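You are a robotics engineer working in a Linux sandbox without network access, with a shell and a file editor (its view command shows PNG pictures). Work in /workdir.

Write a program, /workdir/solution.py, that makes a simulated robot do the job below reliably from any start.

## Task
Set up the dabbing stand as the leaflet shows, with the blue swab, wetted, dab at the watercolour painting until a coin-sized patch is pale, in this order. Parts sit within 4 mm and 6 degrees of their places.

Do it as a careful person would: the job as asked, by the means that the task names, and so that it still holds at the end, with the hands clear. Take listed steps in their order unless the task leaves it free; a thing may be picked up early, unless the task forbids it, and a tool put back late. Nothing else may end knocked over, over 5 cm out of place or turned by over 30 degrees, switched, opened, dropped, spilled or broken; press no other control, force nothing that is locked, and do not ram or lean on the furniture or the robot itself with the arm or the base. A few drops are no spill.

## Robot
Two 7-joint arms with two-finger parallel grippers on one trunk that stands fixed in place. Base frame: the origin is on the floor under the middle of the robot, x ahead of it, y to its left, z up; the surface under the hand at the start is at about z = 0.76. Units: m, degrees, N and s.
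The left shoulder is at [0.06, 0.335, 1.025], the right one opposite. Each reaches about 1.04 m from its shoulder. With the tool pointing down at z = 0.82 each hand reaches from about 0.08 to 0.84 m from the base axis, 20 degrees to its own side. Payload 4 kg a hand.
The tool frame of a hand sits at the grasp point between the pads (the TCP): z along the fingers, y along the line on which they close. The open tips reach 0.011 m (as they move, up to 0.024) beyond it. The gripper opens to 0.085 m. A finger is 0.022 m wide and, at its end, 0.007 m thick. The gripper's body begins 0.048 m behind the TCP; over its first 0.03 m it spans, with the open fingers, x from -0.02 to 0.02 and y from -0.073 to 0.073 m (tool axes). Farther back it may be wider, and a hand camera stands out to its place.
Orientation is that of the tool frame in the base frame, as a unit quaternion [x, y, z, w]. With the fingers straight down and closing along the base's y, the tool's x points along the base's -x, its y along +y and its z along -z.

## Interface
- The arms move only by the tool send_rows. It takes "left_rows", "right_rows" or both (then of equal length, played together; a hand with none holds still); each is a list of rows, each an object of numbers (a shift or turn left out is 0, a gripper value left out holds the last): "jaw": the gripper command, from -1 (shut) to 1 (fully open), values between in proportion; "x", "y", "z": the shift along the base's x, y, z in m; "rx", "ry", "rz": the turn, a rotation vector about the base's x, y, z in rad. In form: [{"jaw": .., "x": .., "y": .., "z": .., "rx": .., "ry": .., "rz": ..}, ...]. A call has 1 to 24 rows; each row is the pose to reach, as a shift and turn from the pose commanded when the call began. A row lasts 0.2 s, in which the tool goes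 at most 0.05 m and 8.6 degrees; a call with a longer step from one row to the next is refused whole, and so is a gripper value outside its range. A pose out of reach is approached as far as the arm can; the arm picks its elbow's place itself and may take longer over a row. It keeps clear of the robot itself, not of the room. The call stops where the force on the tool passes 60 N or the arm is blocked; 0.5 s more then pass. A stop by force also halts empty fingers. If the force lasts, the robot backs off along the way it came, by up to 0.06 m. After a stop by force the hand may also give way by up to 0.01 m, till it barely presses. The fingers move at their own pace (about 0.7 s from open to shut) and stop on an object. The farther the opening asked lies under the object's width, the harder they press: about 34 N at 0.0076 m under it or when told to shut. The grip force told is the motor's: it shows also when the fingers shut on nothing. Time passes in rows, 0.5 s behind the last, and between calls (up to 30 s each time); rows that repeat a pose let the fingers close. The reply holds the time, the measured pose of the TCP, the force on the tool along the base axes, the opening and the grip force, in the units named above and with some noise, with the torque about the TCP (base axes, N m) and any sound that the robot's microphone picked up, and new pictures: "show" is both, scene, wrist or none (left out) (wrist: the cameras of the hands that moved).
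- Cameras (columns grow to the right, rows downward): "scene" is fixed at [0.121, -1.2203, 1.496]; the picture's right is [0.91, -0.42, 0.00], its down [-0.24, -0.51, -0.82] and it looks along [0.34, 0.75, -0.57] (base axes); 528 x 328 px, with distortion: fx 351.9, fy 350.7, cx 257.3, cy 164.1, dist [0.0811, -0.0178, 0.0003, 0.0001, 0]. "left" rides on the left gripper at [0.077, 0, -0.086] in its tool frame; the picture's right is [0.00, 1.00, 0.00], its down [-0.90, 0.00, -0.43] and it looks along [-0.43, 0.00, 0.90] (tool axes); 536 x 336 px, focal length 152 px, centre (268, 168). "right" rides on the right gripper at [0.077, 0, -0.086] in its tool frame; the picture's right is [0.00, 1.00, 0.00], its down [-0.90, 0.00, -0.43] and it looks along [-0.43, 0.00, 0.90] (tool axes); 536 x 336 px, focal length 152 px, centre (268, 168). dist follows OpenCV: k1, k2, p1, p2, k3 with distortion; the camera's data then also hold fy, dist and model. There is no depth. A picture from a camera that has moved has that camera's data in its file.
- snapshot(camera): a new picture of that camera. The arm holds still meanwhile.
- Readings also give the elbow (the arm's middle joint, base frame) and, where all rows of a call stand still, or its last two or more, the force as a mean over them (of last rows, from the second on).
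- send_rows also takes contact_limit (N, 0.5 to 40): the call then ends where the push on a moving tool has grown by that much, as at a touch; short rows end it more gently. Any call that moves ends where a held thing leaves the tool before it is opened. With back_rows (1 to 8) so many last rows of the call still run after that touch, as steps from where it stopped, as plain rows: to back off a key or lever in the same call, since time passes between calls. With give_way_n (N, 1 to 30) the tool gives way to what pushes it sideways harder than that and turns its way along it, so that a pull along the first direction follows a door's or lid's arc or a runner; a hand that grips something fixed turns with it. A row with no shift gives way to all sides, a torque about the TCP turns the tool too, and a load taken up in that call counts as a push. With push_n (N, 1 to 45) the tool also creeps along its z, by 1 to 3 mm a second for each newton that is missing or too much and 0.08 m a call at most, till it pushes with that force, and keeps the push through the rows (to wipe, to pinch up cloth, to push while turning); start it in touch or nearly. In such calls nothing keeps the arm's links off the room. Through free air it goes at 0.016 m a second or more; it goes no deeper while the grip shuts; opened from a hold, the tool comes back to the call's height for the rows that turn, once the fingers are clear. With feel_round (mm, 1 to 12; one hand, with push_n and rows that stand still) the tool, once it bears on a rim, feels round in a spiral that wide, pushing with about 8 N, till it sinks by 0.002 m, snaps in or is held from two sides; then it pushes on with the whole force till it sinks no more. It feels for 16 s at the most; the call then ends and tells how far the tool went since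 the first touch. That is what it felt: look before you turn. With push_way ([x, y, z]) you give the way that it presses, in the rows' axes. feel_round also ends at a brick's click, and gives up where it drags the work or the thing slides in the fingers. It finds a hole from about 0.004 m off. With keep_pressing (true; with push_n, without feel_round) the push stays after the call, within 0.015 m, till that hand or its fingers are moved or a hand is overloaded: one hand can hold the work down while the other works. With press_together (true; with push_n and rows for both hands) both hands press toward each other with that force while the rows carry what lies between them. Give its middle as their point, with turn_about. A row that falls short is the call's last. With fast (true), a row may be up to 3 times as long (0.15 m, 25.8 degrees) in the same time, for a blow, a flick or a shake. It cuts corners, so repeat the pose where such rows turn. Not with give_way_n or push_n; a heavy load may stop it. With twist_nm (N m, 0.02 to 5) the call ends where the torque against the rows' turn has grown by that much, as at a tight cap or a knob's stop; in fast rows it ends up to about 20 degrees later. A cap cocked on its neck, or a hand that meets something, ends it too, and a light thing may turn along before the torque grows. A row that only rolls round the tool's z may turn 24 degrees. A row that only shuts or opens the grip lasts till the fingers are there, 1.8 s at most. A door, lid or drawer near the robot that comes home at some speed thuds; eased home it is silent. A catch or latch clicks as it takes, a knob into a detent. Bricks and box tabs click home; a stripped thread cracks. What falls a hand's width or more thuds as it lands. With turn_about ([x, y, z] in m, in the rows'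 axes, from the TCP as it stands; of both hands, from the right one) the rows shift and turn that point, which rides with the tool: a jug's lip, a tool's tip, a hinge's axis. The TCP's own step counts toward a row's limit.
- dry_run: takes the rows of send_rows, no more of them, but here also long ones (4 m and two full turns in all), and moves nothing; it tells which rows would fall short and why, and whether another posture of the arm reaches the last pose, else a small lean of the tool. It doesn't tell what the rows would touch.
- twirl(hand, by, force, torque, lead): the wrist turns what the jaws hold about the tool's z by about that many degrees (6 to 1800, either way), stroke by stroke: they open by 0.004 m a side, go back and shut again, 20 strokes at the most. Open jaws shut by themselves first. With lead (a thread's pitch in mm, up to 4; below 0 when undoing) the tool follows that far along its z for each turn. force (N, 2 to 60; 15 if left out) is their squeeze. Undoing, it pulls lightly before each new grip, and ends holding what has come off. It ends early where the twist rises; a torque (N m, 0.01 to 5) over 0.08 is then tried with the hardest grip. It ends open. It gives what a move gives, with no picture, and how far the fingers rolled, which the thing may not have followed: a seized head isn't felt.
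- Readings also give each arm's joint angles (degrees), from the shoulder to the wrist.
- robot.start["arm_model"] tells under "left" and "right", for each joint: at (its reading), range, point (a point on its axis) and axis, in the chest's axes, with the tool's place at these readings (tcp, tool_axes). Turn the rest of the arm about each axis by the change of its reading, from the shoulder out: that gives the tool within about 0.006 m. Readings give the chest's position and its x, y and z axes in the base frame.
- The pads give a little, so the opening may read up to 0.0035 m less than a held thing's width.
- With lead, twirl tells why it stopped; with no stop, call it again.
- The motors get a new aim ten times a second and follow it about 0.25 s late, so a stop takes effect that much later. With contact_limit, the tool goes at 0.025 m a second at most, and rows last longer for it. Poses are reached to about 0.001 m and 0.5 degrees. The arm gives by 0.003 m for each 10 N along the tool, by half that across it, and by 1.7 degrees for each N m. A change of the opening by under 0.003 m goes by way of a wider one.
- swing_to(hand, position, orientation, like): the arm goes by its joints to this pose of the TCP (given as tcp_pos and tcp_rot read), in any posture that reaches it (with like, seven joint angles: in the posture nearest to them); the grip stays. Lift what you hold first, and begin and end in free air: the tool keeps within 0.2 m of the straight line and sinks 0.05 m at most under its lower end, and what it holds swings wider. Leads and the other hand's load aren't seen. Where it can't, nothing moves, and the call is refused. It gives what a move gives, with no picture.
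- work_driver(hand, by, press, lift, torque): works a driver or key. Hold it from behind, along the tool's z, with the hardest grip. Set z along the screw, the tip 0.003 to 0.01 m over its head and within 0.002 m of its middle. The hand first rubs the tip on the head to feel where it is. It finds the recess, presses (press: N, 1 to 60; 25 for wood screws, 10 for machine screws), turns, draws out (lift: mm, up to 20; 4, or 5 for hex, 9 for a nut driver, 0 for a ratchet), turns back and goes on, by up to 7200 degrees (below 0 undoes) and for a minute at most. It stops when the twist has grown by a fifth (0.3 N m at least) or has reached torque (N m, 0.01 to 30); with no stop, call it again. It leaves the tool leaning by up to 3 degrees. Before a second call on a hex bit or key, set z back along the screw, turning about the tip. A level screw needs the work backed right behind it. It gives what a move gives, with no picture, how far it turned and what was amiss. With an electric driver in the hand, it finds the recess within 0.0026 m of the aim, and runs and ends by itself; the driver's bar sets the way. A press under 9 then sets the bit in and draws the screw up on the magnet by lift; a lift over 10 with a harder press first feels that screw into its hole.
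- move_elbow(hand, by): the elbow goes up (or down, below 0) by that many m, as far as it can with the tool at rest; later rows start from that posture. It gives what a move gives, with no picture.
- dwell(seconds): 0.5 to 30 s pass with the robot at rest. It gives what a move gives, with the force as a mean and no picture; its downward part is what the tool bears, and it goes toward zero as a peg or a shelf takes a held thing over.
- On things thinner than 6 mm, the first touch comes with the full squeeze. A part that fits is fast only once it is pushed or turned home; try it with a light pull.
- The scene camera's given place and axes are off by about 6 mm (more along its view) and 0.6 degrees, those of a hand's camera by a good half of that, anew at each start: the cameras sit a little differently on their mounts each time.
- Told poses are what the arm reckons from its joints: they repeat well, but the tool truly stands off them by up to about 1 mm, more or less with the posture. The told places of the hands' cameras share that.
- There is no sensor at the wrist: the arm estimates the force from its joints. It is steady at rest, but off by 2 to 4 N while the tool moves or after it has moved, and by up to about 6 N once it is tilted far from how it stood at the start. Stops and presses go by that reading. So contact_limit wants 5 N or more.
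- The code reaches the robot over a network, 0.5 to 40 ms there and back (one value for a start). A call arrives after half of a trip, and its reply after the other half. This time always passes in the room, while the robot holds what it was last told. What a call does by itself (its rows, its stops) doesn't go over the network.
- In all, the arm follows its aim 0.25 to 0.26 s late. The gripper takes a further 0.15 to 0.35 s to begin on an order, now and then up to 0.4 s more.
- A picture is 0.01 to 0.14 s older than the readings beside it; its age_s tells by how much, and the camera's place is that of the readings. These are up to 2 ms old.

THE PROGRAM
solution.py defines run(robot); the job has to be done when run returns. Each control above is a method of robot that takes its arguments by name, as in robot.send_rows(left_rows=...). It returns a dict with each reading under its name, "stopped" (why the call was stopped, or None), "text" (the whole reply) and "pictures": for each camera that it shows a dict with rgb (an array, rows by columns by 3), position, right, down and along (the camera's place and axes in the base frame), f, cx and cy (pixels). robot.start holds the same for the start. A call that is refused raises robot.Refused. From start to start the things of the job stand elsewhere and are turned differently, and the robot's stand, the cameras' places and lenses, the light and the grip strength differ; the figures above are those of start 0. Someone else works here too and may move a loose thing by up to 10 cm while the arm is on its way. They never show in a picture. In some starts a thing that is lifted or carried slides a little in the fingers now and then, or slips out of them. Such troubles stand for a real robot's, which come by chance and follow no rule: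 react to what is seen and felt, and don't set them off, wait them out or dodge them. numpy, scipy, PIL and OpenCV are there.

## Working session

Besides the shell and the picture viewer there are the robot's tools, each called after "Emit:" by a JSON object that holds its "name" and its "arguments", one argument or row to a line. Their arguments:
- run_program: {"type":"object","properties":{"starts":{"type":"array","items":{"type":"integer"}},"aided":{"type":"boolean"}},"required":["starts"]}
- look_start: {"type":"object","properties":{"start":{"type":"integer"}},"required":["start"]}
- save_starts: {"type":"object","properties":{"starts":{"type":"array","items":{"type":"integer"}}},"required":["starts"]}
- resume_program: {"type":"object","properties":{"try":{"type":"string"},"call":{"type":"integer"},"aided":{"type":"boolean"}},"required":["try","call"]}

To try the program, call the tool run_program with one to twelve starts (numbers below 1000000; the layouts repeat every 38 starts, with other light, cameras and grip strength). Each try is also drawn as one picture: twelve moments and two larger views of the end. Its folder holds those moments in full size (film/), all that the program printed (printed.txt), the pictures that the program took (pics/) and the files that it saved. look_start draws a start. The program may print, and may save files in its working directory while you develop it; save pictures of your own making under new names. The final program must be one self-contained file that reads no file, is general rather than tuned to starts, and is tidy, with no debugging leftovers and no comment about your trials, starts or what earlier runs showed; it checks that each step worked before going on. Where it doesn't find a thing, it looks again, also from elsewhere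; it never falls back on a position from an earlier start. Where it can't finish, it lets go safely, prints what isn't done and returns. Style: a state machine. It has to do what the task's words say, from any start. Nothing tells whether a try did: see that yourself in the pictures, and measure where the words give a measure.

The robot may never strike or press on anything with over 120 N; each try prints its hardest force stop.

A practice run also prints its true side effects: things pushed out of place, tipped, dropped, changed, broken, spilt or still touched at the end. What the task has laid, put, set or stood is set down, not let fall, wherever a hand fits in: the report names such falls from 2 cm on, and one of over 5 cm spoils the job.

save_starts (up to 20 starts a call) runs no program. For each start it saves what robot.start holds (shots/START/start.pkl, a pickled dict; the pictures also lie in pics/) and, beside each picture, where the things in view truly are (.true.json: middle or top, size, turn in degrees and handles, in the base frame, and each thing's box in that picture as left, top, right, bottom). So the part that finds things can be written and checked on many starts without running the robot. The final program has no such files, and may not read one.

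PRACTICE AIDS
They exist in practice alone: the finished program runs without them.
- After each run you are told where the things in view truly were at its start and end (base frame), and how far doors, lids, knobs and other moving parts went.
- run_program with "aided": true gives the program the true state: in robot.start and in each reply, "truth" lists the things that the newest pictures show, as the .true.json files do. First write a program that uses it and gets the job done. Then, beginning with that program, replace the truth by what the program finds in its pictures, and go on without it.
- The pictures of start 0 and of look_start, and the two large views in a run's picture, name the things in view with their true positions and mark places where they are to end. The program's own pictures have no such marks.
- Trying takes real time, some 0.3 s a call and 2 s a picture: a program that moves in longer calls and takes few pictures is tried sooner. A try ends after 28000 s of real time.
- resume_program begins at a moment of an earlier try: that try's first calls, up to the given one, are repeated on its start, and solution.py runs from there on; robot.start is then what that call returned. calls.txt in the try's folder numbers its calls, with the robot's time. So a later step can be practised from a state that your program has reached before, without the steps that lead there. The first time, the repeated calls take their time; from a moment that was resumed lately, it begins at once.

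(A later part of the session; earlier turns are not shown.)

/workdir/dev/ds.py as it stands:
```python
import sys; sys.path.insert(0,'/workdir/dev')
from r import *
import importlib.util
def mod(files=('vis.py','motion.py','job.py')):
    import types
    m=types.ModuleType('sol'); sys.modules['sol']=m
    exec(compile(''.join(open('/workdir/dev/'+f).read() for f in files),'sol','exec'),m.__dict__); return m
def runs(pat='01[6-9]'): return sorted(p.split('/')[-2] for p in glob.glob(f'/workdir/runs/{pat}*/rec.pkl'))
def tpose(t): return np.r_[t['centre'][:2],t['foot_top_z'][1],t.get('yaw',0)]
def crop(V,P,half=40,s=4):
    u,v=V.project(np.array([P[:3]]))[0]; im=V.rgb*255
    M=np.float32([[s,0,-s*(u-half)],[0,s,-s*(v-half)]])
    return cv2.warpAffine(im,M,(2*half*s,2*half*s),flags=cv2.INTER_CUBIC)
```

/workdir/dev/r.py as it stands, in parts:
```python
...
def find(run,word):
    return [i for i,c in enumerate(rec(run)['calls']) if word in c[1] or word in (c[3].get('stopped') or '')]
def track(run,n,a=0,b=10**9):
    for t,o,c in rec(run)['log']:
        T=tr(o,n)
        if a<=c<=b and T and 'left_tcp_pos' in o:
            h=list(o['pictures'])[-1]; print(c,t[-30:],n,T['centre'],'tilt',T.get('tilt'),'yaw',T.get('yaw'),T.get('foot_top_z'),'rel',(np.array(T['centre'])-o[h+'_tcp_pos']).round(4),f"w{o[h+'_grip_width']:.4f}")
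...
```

```bash
cd /workdir/dev; sed -n 1,380p job.py
```

```text
# ---------------------------------------------------------------- the job

CARRY_HEIGHT = TABLE + 0.075    # of the foot of what is carried: over the cups in the stand
FINGER_ROOM = 0.020             # by which the fingers open wider than a part

# Places to look from: x, y toward the arm's own side, z, yaw toward that side, tilt.
NEAR_LOOKOUTS = ((0.40, 0.22, 1.06, 0, 0), (0.46, 0.04, 1.06, 20, 0), (0.34, 0.42, 1.08, 45, 0))
FAR_LOOKOUTS = ((0.56, 0.20, 1.08, 0, 15), (0.56, 0.02, 1.06, 0, 15), (0.48, 0.42, 1.10, 30, 15))

SWAB_TILT = 35.0        # the fingers slant across the swab, so that they hold its stick alone
SWAB_ROOM = 0.02        # how wide they open round it
SWAB_HOLD = np.array([-0.0114, 0.0, 0.0527])    # from its foot to the TCP, in the axes of the hand's heading
DAB_PITCH, PATCH_RADIUS = 0.00305, 0.0135
DAB_DEPTH, DAB_LIFT = 0.0005, 0.004
PALE = 0.45             # the share of the colour that has to be gone
COIN = 0.022            # the least width of the pale patch
MAP_CELL = 0.001


def dab_rounds():
    """Seven interleaved rounds of dabs that together cover the patch evenly, as offsets from its middle."""
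    rounds = [[] for _ in range(7)]
    for i in range(-6, 7):
        for j in range(-6, 7):
            offset = DAB_PITCH * (i * heading(0) + j * heading(60))
            if np.linalg.norm(offset) < PATCH_RADIUS:
                rounds[(i + 3 * j) % 7].append(offset)
    return [short_tour(offsets, PATCH_RADIUS * heading(137 * k)) for k, offsets in enumerate(rounds)]


def swab_grasp(foot, axis, yaw):
    """The stance that takes a swab with this foot and axis, and the swab's axes with x toward the fingertips."""
    lean = math.atan2(axis @ heading(yaw), axis[2])
    axes = about_z(yaw) @ turn([0, lean, 0])
    return Stance(foot + axes @ SWAB_HOLD, yaw, SWAB_TILT - math.degrees(lean)), axes


def short_tour(points, start):
    rest, tour = list(points), [start]
    while rest:
        tour.append(rest.pop(int(np.argmin([apart(point, tour[-1]) for point in rest]))))
    return tour[1:]


@dataclass
class Load:
    """What a hand holds."""
    arm: Arm
    thing: Thing
    width: float
    taken: Stance           # where the hand closed on it
    offset: np.ndarray      # from the TCP to a part's top or the swab's foot, in the axes of the hand's heading
    tilt: float             # of the hand, at which the thing is upright
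    yaw: float = 0.0        # of the hand, for setting a part in
    firm: bool = True
    pattern: np.ndarray = None      # how the camera saw it at first
    slide: float = 0.0

    @property
    def is_held(self):
        return abs(self.arm.opening - self.width) < min(0.0025, self.width / 2)

    @property
    def pose(self):
        yaw = self.arm.aim.yaw
        return np.r_[self.arm.tcp + self.reach(yaw), yaw + 90 * (self.width > self.thing.size[1])]

    def reach(self, yaw):
        return about_z(yaw) @ self.offset - self.slide * UP

    def stance_for(self, place, yaw):
        return Stance(place - self.reach(yaw), yaw, self.tilt)

    def check(self):
        if not self.is_held:
            raise Setback(f"the {self.thing.name} is no longer held")

    def watch(self, view):
        """Notes how far a part has slid down in the fingers since they closed on it."""
        self.check()
        slides, pose = np.arange(-0.002, 0.02, 0.0005), self.pose
        likeness = [self.pattern @ rim_pattern(view, self.thing, pose + [0, 0, self.slide - each, 0])
                    for each in slides]
        if max(likeness) > 0.3:
            self.slide = slides[np.argmax(likeness)]


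class Job:
    """A state machine: each state does one step, checks it, and returns the next state."""

    def __init__(self, robot):
        self.robot = robot
        self.left, self.right = Arm(robot, "left"), Arm(robot, "right")
        self.arm = None         # the arm at work; the other one is parked
        self.ready = False
        self.where = {}         # the swab is listed only while it is lost, with the place to search round
        self.mistaken = []
        self.calibrated = set()
        self.seated = []
        self.stand_checked = False
        self.load = None
        self.patch = self.patch_stance = self.patch_before = None
        self.rounds = dab_rounds()
        self.touch_ups = 0
        self.paper = TABLE + PAINTING.height
        self.swab_used = self.pale = False
        self.setbacks = Counter()

    def run(self):
        state = self.get_ready
        while state:
            try:
                state = state()
            except (Setback, self.robot.Refused) as trouble:
                print(f"{state.__name__}: {trouble}")
                step = state.__name__, len(self.seated)
                self.setbacks[step] += 1
                state = self.decide if self.setbacks[step] <= 5 else self.give_up

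    # ---- shared steps

    def use(self, arm):
        """Parks the other arm and brings this one home."""
        if self.arm not in (None, arm):
            self.arm.withdraw(self.arm.parked)
        self.arm = arm
        arm.go_home()
        return arm

    def seat(self, part, stand=None):
        stand = self.where[STAND] if stand is None else stand
        return np.r_[placed(np.r_[SEATS[part], part.height - SEAT_DEPTH], stand), stand[3]]

    def look_for(self, thing, arms, lookouts):
        """Looks from one place after the other till the thing shows."""
        for k in range(len(lookouts)):
            x, y, z, yaw, tilt = lookouts[(k + sum(other is thing for other, _ in self.mistaken)) % len(lookouts)]
            for arm in arms:
                view = self.use(arm).look(Stance(np.array([x, y * arm.side, z]), yaw * arm.side, tilt))
                self.note(view, [thing])
                if thing in self.where:
                    return
        self.mistaken.clear()
        raise Setback(f"the {thing.name} is nowhere to be seen")

    def note(self, view, things, scores=None):
        """Keeps the best sighting of each thing within reach of the hands."""
        scores = {} if scores is None else scores
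        for thing in things:
            for score, pose in search(view, thing, view.place + 0.1 * heading(0), 0.45):
                if thing is STAND:
                    result = self.fit_stand(view, pose, (0, 180))
                    score, pose = result.merit, result.pose
                elif thing is not PAINTING:
                    score *= fit_rough(view, thing, pose, reaches=(3, 1.5)).match ** 2
                far = min(apart(pose, arm.shoulder) for arm in (self.left, self.right))
                in_reach = pose[0] > 0.235 and far < (0.74 if thing in SEATS else 0.9)
                known = any(other is thing and apart(pose, place) < 0.025 for other, place in self.mistaken)
                if in_reach and not known and score > scores.get(thing, 0):
                    scores[thing], self.where[thing] = score, pose

    def forget(self, thing):
        self.mistaken.append((thing, self.where.pop(thing)))
        raise Setback(f"the {thing.name} isn't where it seemed to be")

    def fit_stand(self, view, pose, flips=(0,)):
        fits = []
        for flip in flips:
            guess = pose + [0, 0, 0, flip]
            clear = view.without(part.bulk(self.seat(part, guess)) for part in self.seated)
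            fits.append(fit([clear], STAND, guess, (0.02, 0.003 * (self.arm not in self.calibrated), 8), (8, 4, 2, 1.5)))
        return max(fits, key=lambda result: result.match)

    def watch_stand(self, view):
        """Measures the stand anew, also where it was moved; tells how far that is from where it was."""
        known = self.where[STAND]
        result = self.fit_stand(view, known)
        if result.match < 0.8:
            others = [self.fit_stand(view, pose, (0, 180)) for _, pose in search(view, STAND, known, 0.14)]
            result = max([result] + others, key=lambda each: each.merit)
        if not result.good:
            raise Setback("the stand isn't where it was")
        self.where[STAND] = np.r_[result.pose[:2], TABLE + STAND.height, result.pose[3]]
        return apart(known, result.pose)

    def is_seat(self, part, pose):
        seat = self.seat(part)
        square_on = part.is_round or abs(wrapped(pose[3] - seat[3], 180)) < 5
        return square_on and np.linalg.norm(pose[:3] - seat[:3]) < 0.004

    def sits(self, view, part):
        result = fit([view], part, self.seat(part), (0.01, 0.0003, 10), (4, 2, 1.5))
        return result.good and self.is_seat(part, result.pose)

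    # ---- states: getting ready

    def decide(self):
        load = self.load
        if load:
            load.arm.follow([load.arm.aim], contact_limit=40)
            if not load.is_held:
                print(f"The {load.thing.name} has left the fingers.")
                self.where[load.thing] = np.r_[at_height(load.pose, TABLE + load.thing.height), load.pose[3]]
                self.load = None
        if not self.ready:
            return self.get_ready
        if self.load and self.load.thing in SEATS:
            return self.seat_part
        if self.load and not (self.load.firm and self.load.arm is self.left):
            return self.stand_swab
        if self.load:
            return self.wet_swab if self.rounds and self.stand_checked else self.return_swab
        if len(self.calibrated) < 2:
            return self.calibrate
        if len(self.seated) < len(SEATS):
            return self.pick_part
        if not self.stand_checked:
            return self.check_stand
        if self.patch is None:
            return self.choose_patch
        if SWAB in self.where:
            return self.recover_swab
        if self.rounds:
            return self.take_swab
        return self.finish if self.pale or self.touch_ups > 3 else self.check_patch

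    def get_ready(self):
        scores = {}
        for arm in (self.left, self.right):
            arm.withdraw(arm.home)
        for arm in (self.left, self.right):
            self.use(arm)
            self.note(arm.look(arm.home.at(1.06), opening=0.085), [STAND, *SEATS], scores)
        self.ready = True
        return self.decide

    def calibrate(self):
        """Finds how a hand's camera truly sits, from views of the stand with the hand turned round."""
        arm = self.left if self.right in self.calibrated else self.right
        if STAND not in self.where:
            self.look_for(STAND, (self.right, self.left), NEAR_LOOKOUTS)
        self.use(arm)
        views = []
        for twist, height, along in ((15, 0.20, 0), (15, 0.115, 0.07), (15, 0.115, -0.07), (100, 0.14, 0),
                                     (180, 0.115, 0)):
            place = at_height(placed(along * heading(0), self.where[STAND]), TABLE + height)
            views.append(arm.look(arm.within_reach(Stance(place, arm.yaw_at(place, twist)))))
            if len(views) == 1:
                try:
                    self.watch_stand(views[0])
                except Setback:
                    self.forget(STAND)
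        result = fit(views, STAND, self.where[STAND], (0.02, 0, 8), (12, 6, 3, 1.5), arm.mount)
        if result.match < 0.8:
            raise Setback("the views of the stand don't agree")
        arm.mount = result.mount
        self.where[STAND] = np.r_[result.pose[:2], TABLE + STAND.height, result.pose[3]]
        self.calibrated.add(arm)
        return self.decide

    # ---- states: setting up the stand

    def crowding(self, stance, opening, apart_from=None):
        """By how much the hand comes too near the stand and the parts."""
        half, tip = opening / 2, tip_reach(opening)
        sections = ((0.011, half, 0), (0.011, half + 0.008, 0), (0.014, half + 0.015, 0.02), (0.02, half + 0.028, 0.04),
                    (0.04, 0.04, 0.1), (0.04, 0.04, 0.14))
        points = np.vstack([box_corners((-x, 0, x), (-y, y), (tip - z,)) for x, y, z in sections]
                           + [box_corners((0.06, 0.095), (-0.02, 0.02), (-0.075,))])
        points = stance.place + points @ stance.axes.T
        gaps = [0.012]
        for thing, pose in self.where.items():
            if thing not in (apart_from, SWAB):
                beside = thing.beyond((points - pose[:3]) @ about_z(pose[3]))
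                gaps.append(np.maximum(beside, 3 * (points[:, 2] - pose[2])).min())
        return 0.012 - min(gaps)

    def grasp_stance(self, part, pose, yaw, tilt):
        quarters = 0 if part.is_round else round((yaw - pose[3]) / 90)
        width = part.size[0 if quarters % 2 else 1]
        tips = pose[:3] - UP * (part.grip_depth - 0.011 * abs(math.sin(math.radians(tilt))))
        return Stance(tips, yaw, tilt).backed(tip_reach(width)), width

    def plan_grasp(self, arm, part, pose):
        """The yaw to take the part with, the yaw to set it in with, and the hand's tilt."""
        def choices(target, tilt):
            for yaw in target[3] + np.arange(-720, 721, 15 if part.is_round else 90):
                stance, width = self.grasp_stance(part, target, yaw, tilt)
                if 5 <= arm.twist_of(stance) <= 230 and 0.246 < arm.stretch(stance) < 0.725:
                    camera = stance.place + 0.077 * stance.axes[:, 0]
                    yield stance, width, (abs(arm.twist_of(stance) - 50) / 2 + 2000 * max(0.23 - camera[0], 0)
                                          + 15000 * self.crowding(stance, width + FINGER_ROOM, part))

        options = []
        for tilt in (0.0, -12.0):
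            puts = list(choices(self.seat(part), tilt))
            for take, width, cost in choices(pose, tilt):
                fitting = [(cost + more + abs(put.yaw - take.yaw) / 4 + 10 * abs(tilt) + 600 * width, take, put)
                           for put, same, more in puts if same == width]
                options += sorted(fitting, key=lambda option: option[0])[:2]
        for _, take, put in sorted(options, key=lambda option: option[0])[:30]:
            carry = take.place[2] + CARRY_HEIGHT - (pose[2] - part.height)
            if arm.can_pass([take.shifted(0.06 * UP), take, take.at(carry), put.at(carry), put, put.at(carry)]):
                return take.yaw, put.yaw, take.tilt
        raise Setback(f"the {arm.hand} arm finds no way to take the {part.name} to its recess")

    def pick_part(self):
        part = next(each for each in SEATS if each not in self.seated)
        if part not in self.where:
            self.look_for(part, (self.right, self.left), NEAR_LOOKOUTS)
        pose, seat = self.where[part], self.seat(part)
        arms = sorted((self.right, self.left), key=lambda each: max(apart(pose, each.shoulder),
                                                                    apart(seat, each.shoulder)))
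        other_arm = self.setbacks["pick_part", len(self.seated)] >= 4 and apart(pose, arms[1].shoulder) < 0.72
        arm = self.use(arms[other_arm])
        for _ in range(4):
            yaw = arm.yaw_at(pose, 35)
            above = arm.look(arm.within_reach(Stance(at_height(pose, TABLE + 0.17) + 0.04 * heading(yaw), yaw)))
            pose = self.sight_part(above, part, pose)
            take_yaw, put_yaw, tilt = self.plan_grasp(arm, part, pose)
            take, width = self.grasp_stance(part, pose, take_yaw, tilt)
            close = arm.look(take.at(pose[2] + 0.05), opening=width + FINGER_ROOM)
            result = fit([above, close], part, pose, (0.02, 0.006, 8))
            if not result.good:
                continue
            pose = self.where[part] = result.pose
            if self.is_seat(part, pose):
                return self.note_seated(part)
            take_yaw += 0 if part.is_round else wrapped(pose[3] - take_yaw, 90)
            take, width = self.grasp_stance(part, pose, take_yaw, tilt)
            if self.close_on(arm, part, pose, take, width):
                self.load.yaw = put_yaw
                return self.seat_part
        return self.forget(part)

    def sight_part(self, view, part, rough):
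        """The part's pose from above; notes where its neighbours stand too."""
        for other in SEATS:
            if other is not part and other not in self.seated:
                for _, pose in search(view, other, rough, 0.13)[:1]:
                    self.where[other] = fit_rough(view, other, pose).pose
        for pose in [pose for _, pose in search(view, part, rough, 0.13)] + [rough]:
            result = fit_rough(view, part, pose)
            if result.good:
                self.where[part] = result.pose
                return result.pose
        return self.forget(part)

    def close_on(self, arm, part, pose, take, width):
        """Comes down round the part and takes it, if it still stands there; else rises again."""
        arm.go(take.at(pose[2] + tip_reach(width) + 0.006))
        if arm.go(take.shifted(arm.lag), step=0.005, contact_limit=10, look=True):
            result = fit([arm.view()], part, pose, (0.01, 0.0003, 8), (5, 3, 1.5))
            if result.match > 0.5 and apart(result.pose, pose) < 0.003:
                arm.grip(0.0, look=True)
                offset = (pose[:3] - arm.tcp) @ about_z(take.yaw) * [1, 0, 1]
                load = Load(arm, part, width, arm.aim, offset, take.tilt)
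                if load.is_held:
                    self.load, load.pattern = load, rim_pattern(arm.view(), part, load.pose)
                    return True
                arm.grip(width + FINGER_ROOM)
        arm.go(take.at(pose[2] + 0.06))
        return False

    def seat_part(self):
        arm, load = self.arm, self.load
        part, top = load.thing, CARRY_HEIGHT + load.thing.height
        arm.go(arm.aim.at(load.stance_for(top * UP, 0).place[2]), step=0.02)
        for _ in range(3):
            seat = self.seat(part)
            load.yaw += 0 if part.is_round else wrapped(seat[3] - load.yaw, 90)
            view = arm.look(load.stance_for(at_height(seat, top), load.yaw), step=0.035)
            load.watch(view)
            if self.watch_stand(view.without([part.bulk(load.pose)])) < 0.01:
                break
        seat = self.seat(part)
        load.yaw += 0 if part.is_round else wrapped(seat[3] - load.yaw, 90)
        self.lower_into(seat)
        arm.grip(load.width + 0.012)
        self.load, self.where[part] = None, seat
```

```bash
cd /workdir/dev; sed -n 380,740p job.py; cat r.py
```

```text
        self.load, self.where[part] = None, seat
        if not self.sits(arm.look(arm.aim.at(seat[2] + 0.055), step=0.025), part):
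            raise Setback(f"the {part.name} doesn't sit in its recess")
        return self.note_seated(part)

    def note_seated(self, part):
        self.seated.append(part)
        self.where[part] = self.seat(part)
        print(f"The {part.name} sits in its recess.")
        return self.decide

    def lower_into(self, seat):
        """Lowers the part till it bears; if it bears on the rim, feels round for the recess."""
        arm, load = self.arm, self.load
        goal = load.stance_for(seat[:3], load.yaw)
        arm.go(goal.shifted(0.05 * UP))
        if arm.go(goal.shifted((SEAT_DEPTH + 0.008) * UP), step=0.005, contact_limit=8, look=True):
            load.watch(arm.view())
            arm.go(goal.shifted(arm.lag - 0.004 * UP), step=0.003, contact_limit=7)
        load.check()
        on_rim = seat[2] + SEAT_DEPTH - 0.004
        if load.pose[2] > on_rim:
            load.watch(arm.look(contact_limit=40))
        if load.pose[2] > on_rim:
            arm.follow([arm.aim] * 3, push_n=10, feel_round=4)
            load.check()
        if load.pose[2] > on_rim:
            raise Setback(f"the {load.thing.name} doesn't go into its recess")

    def check_stand(self):
        """Looks whether every part still sits, and takes up again any that doesn't."""
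        stand = self.where[STAND]
        arm = self.use(self.arm)
        for twist in (20, 110):
            yaw = arm.yaw_at(stand, twist)
            view = arm.look(arm.within_reach(Stance(at_height(stand, TABLE + 0.19) + 0.04 * heading(yaw), yaw)))
            self.watch_stand(view)
            astray = [part for part in self.seated if not self.sits(view, part)]
            if not astray:
                self.stand_checked = True
                return self.decide
        self.seated = [part for part in self.seated if part not in astray]
        raise Setback("out of place: " + ", ".join(part.name for part in astray))

    # ---- states: dabbing

    def choose_patch(self):
        """Picks the stretch of the painting that is most evenly coloured and has nothing lying on it."""
        self.where.pop(PAINTING, None)
        self.look_for(PAINTING, (self.right,), FAR_LOOKOUTS)
        arm, painting = self.right, self.where[PAINTING]
        view = arm.look(arm.within_reach(Stance(at_height(painting, TABLE + 0.13), arm.yaw_at(painting, 20))))
        found = search(view, PAINTING, painting, 0.04)
        if not found:
            self.forget(PAINTING)
        painting = found[0][1]
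        places = painting[:3] + square(0.11, MAP_CELL)
        disc = np.uint8(np.linalg.norm(square(PATCH_RADIUS + 0.007, MAP_CELL), axis=-1) < PATCH_RADIUS + 0.007)
        strength = pigment(view, places)
        merit = cv2.erode(strength, disc) + 0.3 * cv2.filter2D(strength, -1, disc / disc.sum())
        merit -= 8 * np.maximum(np.linalg.norm((places - self.left.shoulder)[..., :2], axis=-1) - 0.86, 0)
        merit[PAINTING.beyond((places - painting[:3]) @ about_z(painting[3])) > -0.025] = -np.inf
        patch = places[np.unravel_index(merit.argmax(), merit.shape)]
        self.patch_stance = arm.within_reach(Stance(at_height(patch, TABLE + 0.055), arm.yaw_at(patch, 20)))
        self.patch_before = pigment(arm.look(self.patch_stance), patch + square(0.08, MAP_CELL))
        self.patch = patch
        return self.decide

    def sight_holder(self, view):
        """The holder's pose, also where it was moved."""
        known = self.where[HOLDER]
        guesses = [known] + [pose for _, pose in search(view, HOLDER, known, 0.12)]
        result = max((fit_rough(view, HOLDER, pose, 0) for pose in guesses), key=lambda each: each.merit)
        return result.pose if result.merit > 0.72 else self.forget(HOLDER)

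    def swab_in_holder(self):
        """Looks at the holder from the side and from behind; returns the swab's foot and axis, or None."""
        if HOLDER not in self.where:
            self.look_for(HOLDER, (self.left,), FAR_LOOKOUTS)
        arm, holder = self.use(self.left), self.where[HOLDER]
        yaw = arm.yaw_at(holder, 80)
        stance = Stance(at_height(holder, TABLE + 0.14) - 0.04 * heading(yaw), yaw, 8)
        aside = arm.look(arm.within_reach(stance), opening=0.06)
        holder = self.where[HOLDER] = self.sight_holder(aside)
        yaw = arm.yaw_at(holder, 10)
        near = Stance(holder[:3] + about_z(yaw) @ SWAB_HOLD + 0.03 * (UP - heading(yaw)), yaw, SWAB_TILT)
        behind = arm.look(near.at(arm.aim.place[2]), near, opening=0.04)
        result = fit([aside, behind], HOLDER, holder, (0.01, 0, 8), (4, 2, 1.5))
        if not result.good:
            raise Setback("the two views of the holder don't agree")
        self.where[HOLDER] = result.pose
        return standing_swab([aside, behind], result.pose[:3] - HOLE_DEPTH * UP)

    def take_swab(self):
        arm, swab = self.left, self.swab_in_holder()
        if swab is None:
            self.where[SWAB] = self.where[HOLDER]
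            raise Setback("the swab isn't in its holder")
        self.close_on_swab(*swab, arm.aim.yaw)
        arm.go(arm.aim.shifted(0.03 * UP), step=0.008)
        return self.decide

    def close_on_swab(self, foot, axis, yaw):
        """Brings the fingers round the stick, as far as there is room for them, and takes it."""
        arm = self.arm
        take, axes = swab_grasp(foot, axis, yaw)
        if arm.go(take.shifted(0.03 * UP), step=0.012, opening=SWAB_ROOM, contact_limit=8):
            arm.go(take.shifted(arm.lag), step=0.004, contact_limit=6)
            arm.grip(0.0)
        offset = (foot - arm.tcp) @ axes * [1, 0, 1]
        load = Load(arm, SWAB, STICK, arm.aim, offset, SWAB_TILT, firm=offset[0] + SWAB_HOLD[0] < 0.003)
        if not load.is_held:
            arm.grip(SWAB_ROOM)
            arm.go(arm.aim.shifted(0.06 * UP))
            raise Setback("the fingers didn't close on the swab's stick")
        self.load = load

    def find_swab(self):
        """Looks round where the swab was lost; returns its middle and axis, and the views of it."""
        lost = self.where[SWAB]
        arm = self.use(min((self.left, self.right), key=lambda each: apart(lost, each.shoulder)))

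        def look_at(place, twist, back=0.0):
            place, yaw = np.clip(at_height(place, TABLE + 0.12), (0.36, -0.3, 0), (0.8, 0.6, 1)), arm.yaw_at(place, twist)
            return arm.look(arm.within_reach(Stance(place, yaw, 25)).shifted(-back * heading(yaw)), opening=0.085)

        sightings = []
        for reach, bearing in [(0, 0)] + [(0.1, 60 * k + 25 * self.setbacks.total()) for k in range(6)]:
            place = lost[:3] + reach * heading(bearing)
            view = look_at(place, 30).without(each[1] + box_corners(*[(-0.015, 0.015)] * 3) for each in sightings)
            score, middle, _ = sight_swab(view, place, 0.2)
            if score > 0.12:
                rough = view.behind(middle, TABLE + 0.02)
                views = [look_at(rough, 5), look_at(rough, 45, 0.06), look_at(rough, 85)]
                sightings.append((*locate_swab(views, rough), views))
                if sightings[-1][0] > 0.4:
                    break
        if not any(each[0] > 0.22 for each in sightings):
            raise Setback("the swab is nowhere to be seen")
        _, middle, axis, views = max(sightings, key=lambda each: each[0])
        return middle, settled(axis), views

    def plan_swab_grasp(self, middle, axis):
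        """Brings out an arm that can take the swab; returns its way there and the swab's axis as it will hold it."""
        for arm in (self.left, self.right):
            options = []
            for top, twist in itertools.product((axis, -axis), range(0, 261, 5)):
                yaw = arm.yaw_at(middle, twist)
                skew = top @ heading(yaw + 90)
                upper = unit(top - skew * heading(yaw + 90))
                take, _ = swab_grasp(middle - SWAB.height / 2 * upper, upper, yaw)
                if abs(skew) < 0.4 and -62 < take.tilt < 40 and 0.26 < arm.stretch(take) < 0.72:
                    options.append((abs(skew) + abs(arm.stretch(take) - 0.55) + abs(twist - 100) / 1000
                                    + 50 * self.crowding(take.shifted(0.009 * UP), SWAB_ROOM), take, upper))
            if options:
                self.use(arm)
            for _, take, upper in sorted(options, key=lambda option: option[0])[:20]:
                path = [arm.within_reach(Stance(at_height(take.place, FREE_HEIGHT), take.yaw, tilt))
                        for tilt in (0, take.tilt)] + [take.shifted(0.075 * UP)]
                if arm.can_pass([*path, take]):
                    return path, upper
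        raise Setback("the swab lies where no hand can take it")

    def recover_swab(self):
        """Picks up a swab that has fallen, with the fingers at the same slant to it as ever."""
        if HOLDER in self.where and apart(self.where[SWAB], self.where[HOLDER]) < 0.04 and self.swab_in_holder():
            del self.where[SWAB]
            return self.decide
        middle, axis, views = self.find_swab()
        path, upper = self.plan_swab_grasp(middle, axis)
        arm = self.arm
        _, middle, _ = refine_swab([*views, arm.look(*path, opening=0.06)], middle, axis)
        self.close_on_swab(middle - SWAB.height / 2 * upper, upper, arm.aim.yaw)
        del self.where[SWAB]
        arm.go(arm.aim.at(path[-1].place[2]), step=0.015)
        arm.go(*path[1::-1])
        arm.go_home()
        return self.decide

    def stand_swab(self):
        """Stands the swab on bare table, for the left hand to take it with a full grip."""
        arm, load = self.use(self.arm), self.load
        places = np.array([0.5, 0.25, TABLE]) + square(0.25, 0.004)
        own, left = (np.linalg.norm((places - each.shoulder)[..., :2], axis=-1) for each in (arm, self.left))
        cost = clutter(arm.view(), places, 18) + ramp(own, 0.8, 0.88) + ramp(abs(left - 0.52), 0.08, 0.3)
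        spot = places[np.unravel_index(cost.argmin(), cost.shape)]
        self.carry_swab(spot, TABLE)
        down = load.stance_for(spot + 0.002 * UP, arm.aim.yaw)
        arm.go(down.shifted(0.015 * UP))
        arm.go(down.shifted(arm.lag), step=0.003, contact_limit=6)
        arm.grip(SWAB_ROOM)
        self.load, self.where[SWAB] = None, spot
        arm.go(arm.aim.backed(0.06), step=0.02)
        return self.decide

    def carry_swab(self, goal, lowest, look=False):
        """Brings the swab's foot over the goal, with a yaw at which the arm can also lower it there."""
        arm, load = self.arm, self.load
        height = CARRY_HEIGHT + 0.01
        risen = arm.aim.at(max(arm.aim.place[2], load.stance_for(height * UP, 0).place[2]))

        def awkwardness(stance):
            low = stance.shifted((lowest - height) * UP)
            return (abs(arm.twist_of(stance) - 15) + 3000 * max(0.33 - arm.stretch(low), 0)
                    + 3000 * max(0.2 - low.wrist[0], 0) + 3000 * max(arm.stretch(stance) - 0.71, 0))

        stances = [load.stance_for(at_height(goal, height), arm.yaw_at(goal, twist)) for twist in range(-10, 140, 10)]
        for stance in sorted(stances, key=awkwardness):
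            if arm.can_pass([risen, stance, stance.shifted((lowest - height) * UP)]):
                return arm.go(risen, stance, look=look)
        arm.go_home()
        raise Setback("the swab can't be brought there")

    def wet_swab(self):
        """Rinses a used swab in the yellow cup, and wets it in the blue one."""
        arm = self.arm
        for cup, plunges in ((YELLOW_CUP, 2), (BLUE_CUP, 1))[not self.swab_used:]:
            seat = self.seat(cup)
            floor = seat[2] - cup.height
            self.carry_swab(seat, floor + 0.02, look=True)
            result = fit([arm.view()], cup, seat, (0.01, 0.0005, 0), (4, 2, 1.5))
            if result.match < 0.45 or apart(result.pose, seat) > 0.005:
                self.stand_checked = False
                raise Setback(f"the {cup.name} isn't where it was")
            over = arm.aim
            deep = self.load.stance_for(at_height(seat, floor + 0.02), over.yaw)
            stir, drained = 0.011 * deep.axes[:, 1], deep.shifted(0.023 * UP)
            plunge = [deep, deep, deep.shifted(stir), deep.shifted(-stir), deep, drained, drained]
            arm.follow([drained] + plunge * plunges + [drained, over])
        return self.dab

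    def feel_paper(self, spot):
        """Lowers the swab in small steps till the hand sinks no more; returns the stance where it just touches."""
        arm, load = self.arm, self.load
        start = load.stance_for(at_height(spot, self.paper + 0.002), arm.aim.yaw)
        arm.go(start.shifted(0.012 * UP))
        if not arm.go(start, step=0.002, contact_limit=7):
            self.paper = load.pose[2]
            arm.go(arm.aim.shifted(0.02 * UP))
            raise Setback("the swab met the paper early")
        heights = [arm.tcp[2]]
        while len(heights) < 4 or heights[-4] - heights[-1] > 0.00045:
            if len(heights) > 30:
                raise Setback("the swab doesn't meet the paper")
            arm.follow([arm.aim.shifted(-0.00025 * UP), arm.aim.shifted(-0.0005 * UP)])
            heights.append(arm.tcp[2])
        self.paper = load.pose[2]
        return start.at(heights[-1])

    def dab(self):
        """One round of light, straight dabs; the swab moves sideways only while it is lifted."""
        arm, offsets = self.arm, self.rounds[0]
        self.carry_swab(self.patch + offsets[0], self.paper - 0.004)
        self.swab_used = True
        middle = self.feel_paper(self.patch + offsets[0]).shifted(-offsets[0])
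        arm.follow([middle.shifted(offsets.pop(0) + DAB_LIFT * UP)] * 2)
        profile = (DAB_LIFT, DAB_LIFT, 0.0008, -DAB_DEPTH, -DAB_DEPTH, 0.001, DAB_LIFT, DAB_LIFT)
        while offsets:
            batch, offsets[:] = offsets[:3], offsets[3:]
            if not arm.follow([middle.shifted(offset + z * UP) for offset in batch for z in profile], contact_limit=9):
                break
        early = bool(arm.reply["stopped"])
        if not offsets:
            self.rounds.pop(0)
        arm.go(arm.aim.shifted(0.02 * UP))
        if early or not self.load.is_held:
            raise Setback("a dab did not go as it should")
        return self.decide

    def check_patch(self):
        """Compares the patch with how it looked before, and plans more dabs where colour is left."""
        arm = self.use(self.right)
        places = square(0.08, MAP_CELL)
        radius = np.linalg.norm(places, axis=-1)
        view = arm.look(self.patch_stance.at(TABLE + 0.13), self.patch_stance)
        left = pigment(view, self.patch + places) / np.maximum(self.patch_before, 0.05)
        gone = 1 - left / np.median(left[(radius > 0.02) & (radius < 0.026)])
        pale = (gone > PALE) & (radius < 0.02)
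        width = 2 * MAP_CELL * math.sqrt(pale.sum() / math.pi)
        middle = places[pale].mean(0) if width > COIN / 2 else np.zeros(3)
        core = np.linalg.norm(places - middle, axis=-1) < COIN / 2 - 0.001
        self.pale = width >= COIN and pale[core].mean() > 0.95
        print(f"The pale patch is {1000 * width:.0f} mm wide; {gone[core].mean():.0%} of its colour is gone.")
        self.touch_ups += 1
        if not self.pale and self.touch_ups <= 3:
            for offsets in dab_rounds():
                self.rounds.append([offset for offset in offsets if np.linalg.norm(offset) < COIN / 2 and
                                    gone[np.linalg.norm(places - middle - offset, axis=-1) < 0.002].mean() < PALE])
            coloured = [offset for offsets in self.rounds for offset in offsets]
            self.rounds = [short_tour(coloured[k:k + 8], middle) for k in range(0, len(coloured), 8)]
        return self.decide

    def return_swab(self):
        """Stands the swab in its holder; if it bears on the holder's top, feels round for the hole."""
        arm, load = self.arm, self.load
        if HOLDER not in self.where:
            self.look_for(HOLDER, (arm,), FAR_LOOKOUTS)
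        known = self.where[HOLDER]
        self.carry_swab(known, TABLE, look=True)
        seen = self.sight_holder(arm.view())
        if apart(seen, known) > 0.004:
            self.where[HOLDER] = seen
            raise Setback("the holder has been moved")
        floor = known[:3] - HOLE_DEPTH * UP
        goal = load.stance_for(floor, arm.aim.yaw)
        arm.go(goal.shifted((HOLE_DEPTH + 0.012) * UP))
        arm.go(goal.shifted((HOLE_DEPTH + 0.004) * UP), step=0.003, contact_limit=7)
        arm.go(goal.shifted(arm.lag + 0.0005 * UP), step=0.002, contact_limit=6)
        if arm.tcp[2] > goal.place[2] + 0.008:
            arm.follow([arm.aim] * 3, push_n=6, feel_round=4, push_way=[0, 0, -1])
        load.check()
        if arm.tcp[2] > goal.place[2] + 0.008:
            arm.go(arm.aim.shifted(0.03 * UP))
            self.where[HOLDER] = self.sight_holder(arm.look(arm.aim.shifted(0.03 * UP)))
            raise Setback("the swab doesn't go into its holder")
        arm.grip(0.04)
        self.load, self.stand_checked = None, False
        if standing_swab([arm.look(arm.aim.backed(0.06), step=0.02)], floor) is None:
            self.where[SWAB] = known
        return self.decide

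    # ---- states: ending

    def give_up(self):
        """Sets down what is held, where it was taken."""
        if self.load:
            arm, load = self.load.arm, self.load
            try:
                if arm is not self.arm:
                    self.use(arm)
                arm.withdraw(arm.within_reach(load.taken.at(TABLE + 0.16)))
                arm.go(load.taken.shifted(0.05 * UP))
                arm.go(load.taken.shifted(-0.005 * UP), step=0.003, contact_limit=7)
                arm.grip(max(load.width + 0.012, 0.03))
                self.load = None
            except (Setback, self.robot.Refused) as trouble:
                print(f"Not done: setting down what is held ({trouble}).")
        return self.finish

    def finish(self):
        try:
            if self.arm:
                self.arm.withdraw(self.arm.parked)
        except self.robot.Refused as trouble:
            print(f"Not done: parking the hand ({trouble}).")
        undone = [f"the {part.name} isn't in the stand" for part in SEATS if part not in self.seated]
        undone += ["the patch isn't pale"] * (not self.pale) + ["the swab isn't back in its holder"] * (SWAB in self.where)
        print("Not done: " + "; ".join(undone) + "." if undone else "The job is done.")
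        return None


def run(robot):
    Job(robot).run()
import sys, pickle, glob, numpy as np
from u import *
from scipy.spatial.transform import Rotation
np.set_printoptions(precision=4,suppress=True,linewidth=200)
def rec(run): return pickle.load(open(glob.glob(f'/workdir/runs/{run}/rec.pkl')[0],'rb'))
SH={'block':'pink blotting block','pot':'black swab pot','yellow':'yellow rinse cup','blue':'blue water cup','stand':'stone dabbing stand','swab':'blue swab','holder':'stone swab holder'}
NM={'pink block':'block','black pot':'pot','yellow cup':'yellow','blue cup':'blue','stand':'stand','swab holder':'holder'}
def tr(o,n):
    for t in o.get('truth') or []:
        if t['name']==SH.get(n,n): return t
def dump(run,a=0,b=10**9,hand=None):
    R=rec(run); pics={c:o for t,o,c in R['log']}; prev=None
    for i,(n,tag,k,o,txt) in enumerate(R['calls']):
        h=hand
        if h is None:
            h='right'
            if prev is not None and 'left_tcp_pos' in o:
                dl=np.linalg.norm(np.subtract(o['left_tcp_pos'],prev['left_tcp_pos']))+abs(o['left_grip_width']-prev['left_grip_width']); dr=np.linalg.norm(np.subtract(o['right_tcp_pos'],prev['right_tcp_pos']))+abs(o['right_grip_width']-prev['right_grip_width'])
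                h=('left' if dl>dr else 'right') if max(dl,dr)>0.0004 else last
            last=h
        if 'left_tcp_pos' in o: prev=o
        if not a<=i<=b: continue
        if n=='dry_run': print(i,'dry',tag,txt[:110].replace('\n',' ')); continue
        if h+'_tcp_rot' not in o: print(i,n); continue
        M=Rotation.from_quat(o[h+'_tcp_rot']).as_matrix()
        print(i,f"{o['clock']:.0f}s",'/'.join(x for x in tag.split('/') if x[0]!='_')[-36:],h[0],np.array(o[h+'_tcp_pos']),f"y{np.degrees(np.arctan2(-M[0,1],M[1,1])):.0f} t{np.degrees(np.arccos(min(1,-M[2,2]))):.1f} w{o[h+'_grip_width']:.4f}",'F',np.array(o[h+'_contact_force']).round(0),{a:b for a,b in k.items() if a not in('show','position','orientation','like','hand')} or '',(o['stopped'] or '')[15:150],'')
        for c,fn,name,nv,pose,m,v in R['fits']:
            if c==i:
                t=tr(pics[c],NM[name]) if c in pics else None
                e=''
                if t and 'foot_top_z' in t: e=f"err {(pose[:3]-np.r_[t['centre'][:2],t['foot_top_z'][1]])*1000} {(pose[3]-t.get('yaw',0)+90)%180-90:.1f}"
                print('      fit',fn,name,nv,pose[:3],f'{pose[3]:.1f} m{m:.2f} v{v:.2f}',e)
def find(run,word):
    return [i for i,c in enumerate(rec(run)['calls']) if word in c[1] or word in (c[3].get('stopped') or '')]
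def track(run,n,a=0,b=10**9):
    for t,o,c in rec(run)['log']:
        T=tr(o,n)
        if a<=c<=b and T and 'left_tcp_pos' in o:
            h=list(o['pictures'])[-1]; print(c,t[-30:],n,T['centre'],'tilt',T.get('tilt'),'yaw',T.get('yaw'),T.get('foot_top_z'),'rel',(np.array(T['centre'])-o[h+'_tcp_pos']).round(4),f"w{o[h+'_grip_width']:.4f}")
def show(run,cs,box=(0,336,0,536),s=1,n=3,name='a'):
    ims=[]
    for t,o,c in rec(run)['log']:
        if c in cs:
            h=list(o['pictures'])[-1]; ims.append(lab(cv2.resize(np.asarray(o['pictures'][h]['rgb'])[box[0]:box[1],box[2]:box[3]],None,fx=s,fy=s,interpolation=cv2.INTER_CUBIC),c))
    save(name,grid(ims,n))
if __name__=='__main__':
    with np.printoptions(precision=4): dump(sys.argv[1],*map(int,sys.argv[2:4]))
```

```bash
cd /workdir/dev; python3 t32.py 023 2>&1 | tail -40; grep -n "" /workdir/runs/023_start13/printed.txt | head -20
```

```text
023_start10 44 pink b r off [-0.1 -0.1] z [0.4]   ->tilt 0 foot 0.772 standmove [0. 0.] m1.00
023_start10 61 black  r off [ 0.  -0.4] z [-0.4]   ->tilt 0 foot 0.772 standmove [0. 0.] m1.00
023_start10 78 yellow r off [0.2 0.1] z [0.]   ->tilt 0 foot 0.772 standmove [0. 0.] m1.00
023_start10 96 blue c l off [-0.2 -0.1] z [0.1]   ->tilt 0 foot 0.772 standmove [0. 0.] m0.82
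023_start13 44 pink b r off [0. 1.] z [0.5]   ->tilt 0 foot 0.772 standmove [0. 0.] m0.97
023_start13 61 black  r off [0. 0.] z [0.]   ->tilt 0 foot 0.772 standmove [0. 0.] m0.95
023_start13 78 yellow r off [-2.  1.] z [8.1]   ->tilt 9 foot 0.771 standmove [0. 0.] m0.68
023_start15 44 pink b r off [ 0.  -0.4] z [0.2]   ->tilt 0 foot 0.772 standmove [0. 0.] m1.00
023_start15 68 black  r off [-1.   0.5] z [-0.5]   ->tilt 0 foot 0.772 standmove [0. 0.] m1.00
023_start15 85 yellow r off [-0.6  0.1] z [-0.1]   ->tilt 0 foot 0.772 standmove [0. 0.] m1.00
023_start15 103 blue c l off [-1.4  0.9] z [-0.1]   ->tilt 0 foot 0.772 standmove [0. 0.] m0.96
023_start16 50 pink b r off [-0.4  0.4] z [1.2]   ->tilt 0 foot 0.772 standmove [0. 0.] m1.00
023_start16 67 black  r off [ 0.4 -0.2] z [0.5]   ->tilt 0 foot 0.772 standmove [0. 0.] m0.97
023_start16 84 yellow r off [-2.3 -1.1] z [-0.]   ->tilt 0 foot 0.772 standmove [0. 0.] m1.00
023_start16 101 blue c r off [ 1.3 -0.9] z [-0.]   ->tilt 0 foot 0.772 standmove [0. 0.] m0.93
023_start21 44 pink b r off [0.5 0.2] z [-0.2]   ->tilt 0 foot 0.772 standmove [0. 0.] m1.00
023_start21 63 black  r off [ 0.5 -0.3] z [ 7.1  7.  -0.1] F ->tilt 0 foot 0.772 standmove [-3. -2.] m0.93
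023_start21 80 black  r off [-0.6  0.1] z [0.3]   ->tilt 0 foot 0.772 standmove [0. 0.] m0.97
023_start21 97 yellow r off [ 1.2 -0.3] z [0.2]   ->tilt 0 foot 0.772 standmove [0. 0.] m1.00
023_start21 115 blue c l off [-0.2 -0.7] z [0.4]   ->tilt 0 foot 0.772 standmove [0. 0.] m0.95
023_start3 44 pink b r off [ 0.1 -1. ] z [0.3]   ->tilt 0 foot 0.772 standmove [0. 0.] m0.94
023_start3 61 black  r off [-0. -1.] z [-0.3]   ->tilt 0 foot 0.772 standmove [0. 0.] m1.00
023_start3 78 yellow r off [0.1 0. ] z [0.5]   ->tilt 0 foot 0.772 standmove [0. 0.] m0.98
023_start3 96 blue c l off [-1.1 -1. ] z [0.2]   ->tilt 0 foot 0.772 standmove [0. 0.] m1.00
1:The pink block sits in its recess.
2:The black pot sits in its recess.
3:seat_part: the yellow cup doesn't sit in its recess
4:pick_part: the yellow cup isn't where it seemed to be
5:pick_part: the yellow cup isn't where it seemed to be
6:pick_part: the yellow cup isn't where it seemed to be
7:pick_part: the yellow cup isn't where it seemed to be
8:pick_part: the yellow cup isn't where it seemed to be
9:pick_part: the yellow cup isn't where it seemed to be
10:Not done: the yellow cup isn't in the stand; the blue cup isn't in the stand; the patch isn't pale.
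```

```bash
cd /workdir/dev; python3 - <<'E'
from r import *
print(find('023_start13','lower_into'))
E
```

```text
[40, 41, 42, 57, 58, 59, 74, 75, 76]
```

```bash
cd /workdir/dev; python3 r.py 023_start13 62 82; python3 - <<'E'
from r import *
track('023_start13','yellow',62,82)
track('023_start13','stand',73,78)
E
```

```text
62 124s use/go_home/withdraw/go r [ 0.46   -0.1015  0.8901] y-14 t0.3 w0.0464 F [-1. -3. -0.]   
63 126s use/go_home/withdraw/go r [ 0.46   -0.1013  0.9504] y-14 t0.2 w0.0464 F [-1. -2. -2.]   
64 128s use/go_home/withdraw/go r [ 0.3993 -0.2193  1.1001] y-0 t0.4 w0.0464 F [-0.  1. -1.]   
65 128s pick_part/use/go_home r [ 0.4    -0.2196  1.1003] y0 t0.2 w0.0464 F [-1. -0.  0.]   
66 130s pick_part/look r [ 0.398  -0.0838  0.9294] y4 t0.2 w0.0464 F [-1. -1. -0.]   
      fit <genexpr> yellow cup 1 [ 0.359  -0.0873  0.8035] 0.0 m1.00 v1.00 err [-0.0152 -0.3335 -0.5184] 21.0
67 dry _run_code/pick_part/plan_grasp/can_pass every row is in reach
68 132s pick_part/look r [ 0.3589 -0.0874  0.8534] y-15 t0.2 w0.0724 F [ 0.  0. -1.]   
      fit pick_part yellow cup 2 [ 0.3591 -0.0872  0.803 ] 0.0 m1.00 v1.00 err [ 0.0623 -0.2353 -1.0237] 21.0
69 134s pick_part/close_on/go r [ 0.3586 -0.0868  0.8292] y-15 t0.2 w0.0724 F [-1. -2.  0.]   
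70 136s pick_part/close_on/go r [ 0.3592 -0.0877  0.7963] y-15 t0.2 w0.0724 F [-1. -1.  0.] {'contact_limit': 10}  
      fit close_on yellow cup 1 [ 0.3593 -0.0875  0.803 ] 0.0 m0.91 v1.00 err [ 0.3024 -0.5036 -1.0239] 21.0
71 138s pick_part/close_on/grip r [ 0.3592 -0.0878  0.7965] y-15 t0.2 w0.0516 F [-1. -1. -0.] {'contact_limit': 40}  
72 140s seat_part/go r [ 0.3594 -0.0876  0.8728] y-15 t0.2 w0.0516 F [ 0. -2. -2.]   
73 142s seat_part/look r [ 0.4868 -0.0164  0.8728] y-30 t0.4 w0.0508 F [-1. -2.  0.]   
      fit fit_stand stand 1 [ 0.4864 -0.1018  0.784 ] 270.5 m1.00 v0.42 err [-0.6385  0.1952  0.    ] 0.5
74 143s seat_part/lower_into/go r [ 0.4853 -0.0173  0.8614] y-30 t0.3 w0.0508 F [ 0. -0. -1.]   
75 145s seat_part/lower_into/go r [ 0.4857 -0.0167  0.8314] y-30 t0.3 w0.0508 F [-0. -1. -2.] {'contact_limit': 8}  
76 148s seat_part/lower_into/go r [ 0.4866 -0.0172  0.8165] y-29 t0.1 w0.0508 F [-0. -1.  0.] {'contact_limit': 7} 10 (right hand): the force on the tool changed by as much as was asked; the commanded pose now lies on the row's line, as far along as  
77 149s seat_part/grip r [ 0.4866 -0.0172  0.8165] y-30 t0.1 w0.0640 F [ 0. -2. -0.] {'contact_limit': 40}  
78 151s seat_part/look r [ 0.4863 -0.017   0.8717] y-30 t0.1 w0.0645 F [-1. -1.  1.]   
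      fit sits yellow cup 1 [ 0.4912 -0.0179  0.816 ] 270.5 m0.68 v1.00 err [ 3.205  -0.8663 -8.9977] -59.5
79 152s use/go_home/withdraw/go r [ 0.4862 -0.0172  0.8906] y-30 t0.2 w0.0645 F [-1.  0. -1.]   
80 154s use/go_home/withdraw/go r [ 0.4861 -0.0172  0.9506] y-30 t0.2 w0.0645 F [ 0. -1. -2.]   
81 156s use/go_home/withdraw/go r [ 0.3994 -0.2196  1.1006] y-0 t0.2 w0.0645 F [-1. -2. -0.]   
82 156s pick_part/use/go_home r [ 0.4004 -0.2201  1.1004] y-0 t0.2 w0.0645 F [-1. -0. -1.]   
66 _main/_run_code/pick_part/look yellow [0.359, -0.087, 0.782] tilt 0 yaw -21.0 [0.76, 0.804] rel [-0.039  -0.0032 -0.1474] w0.0464
68 _main/_run_code/pick_part/look yellow [0.359, -0.087, 0.782] tilt 0 yaw -21.0 [0.76, 0.804] rel [ 0.0001  0.0004 -0.0714] w0.0724
70 run_code/pick_part/close_on/go yellow [0.359, -0.087, 0.782] tilt 0 yaw -21.0 [0.76, 0.804] rel [-0.0002  0.0007 -0.0143] w0.0724
71 n_code/pick_part/close_on/grip yellow [0.359, -0.088, 0.782] tilt 0 yaw -21.0 [0.76, 0.804] rel [-0.0002 -0.0002 -0.0145] w0.0516
73 _main/_run_code/seat_part/look yellow [0.486, -0.016, 0.858] tilt 0 yaw -30.0 [0.836, 0.88] rel [-0.0008  0.0004 -0.0148] w0.0508
75 n_code/seat_part/lower_into/go yellow [0.485, -0.016, 0.817] tilt 0 yaw -30.0 [0.794, 0.839] rel [-0.0007  0.0007 -0.0144] w0.0508
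78 _main/_run_code/seat_part/look yellow [0.488, -0.017, 0.798] tilt 9 yaw -30.0 [0.771, 0.825] rel [ 0.0017  0.     -0.0737] w0.0645
73 _main/_run_code/seat_part/look stand [0.487, -0.102, 0.772] tilt 0 yaw -90.0 [0.76, 0.784] rel [ 0.0002 -0.0856 -0.1008] w0.0508
75 n_code/seat_part/lower_into/go stand [0.487, -0.102, 0.772] tilt 0 yaw -90.0 [0.76, 0.784] rel [ 0.0013 -0.0853 -0.0594] w0.0508
78 _main/_run_code/seat_part/look stand [0.487, -0.102, 0.772] tilt 0 yaw -90.0 [0.76, 0.784] rel [ 0.0007 -0.085  -0.0997] w0.0645
```

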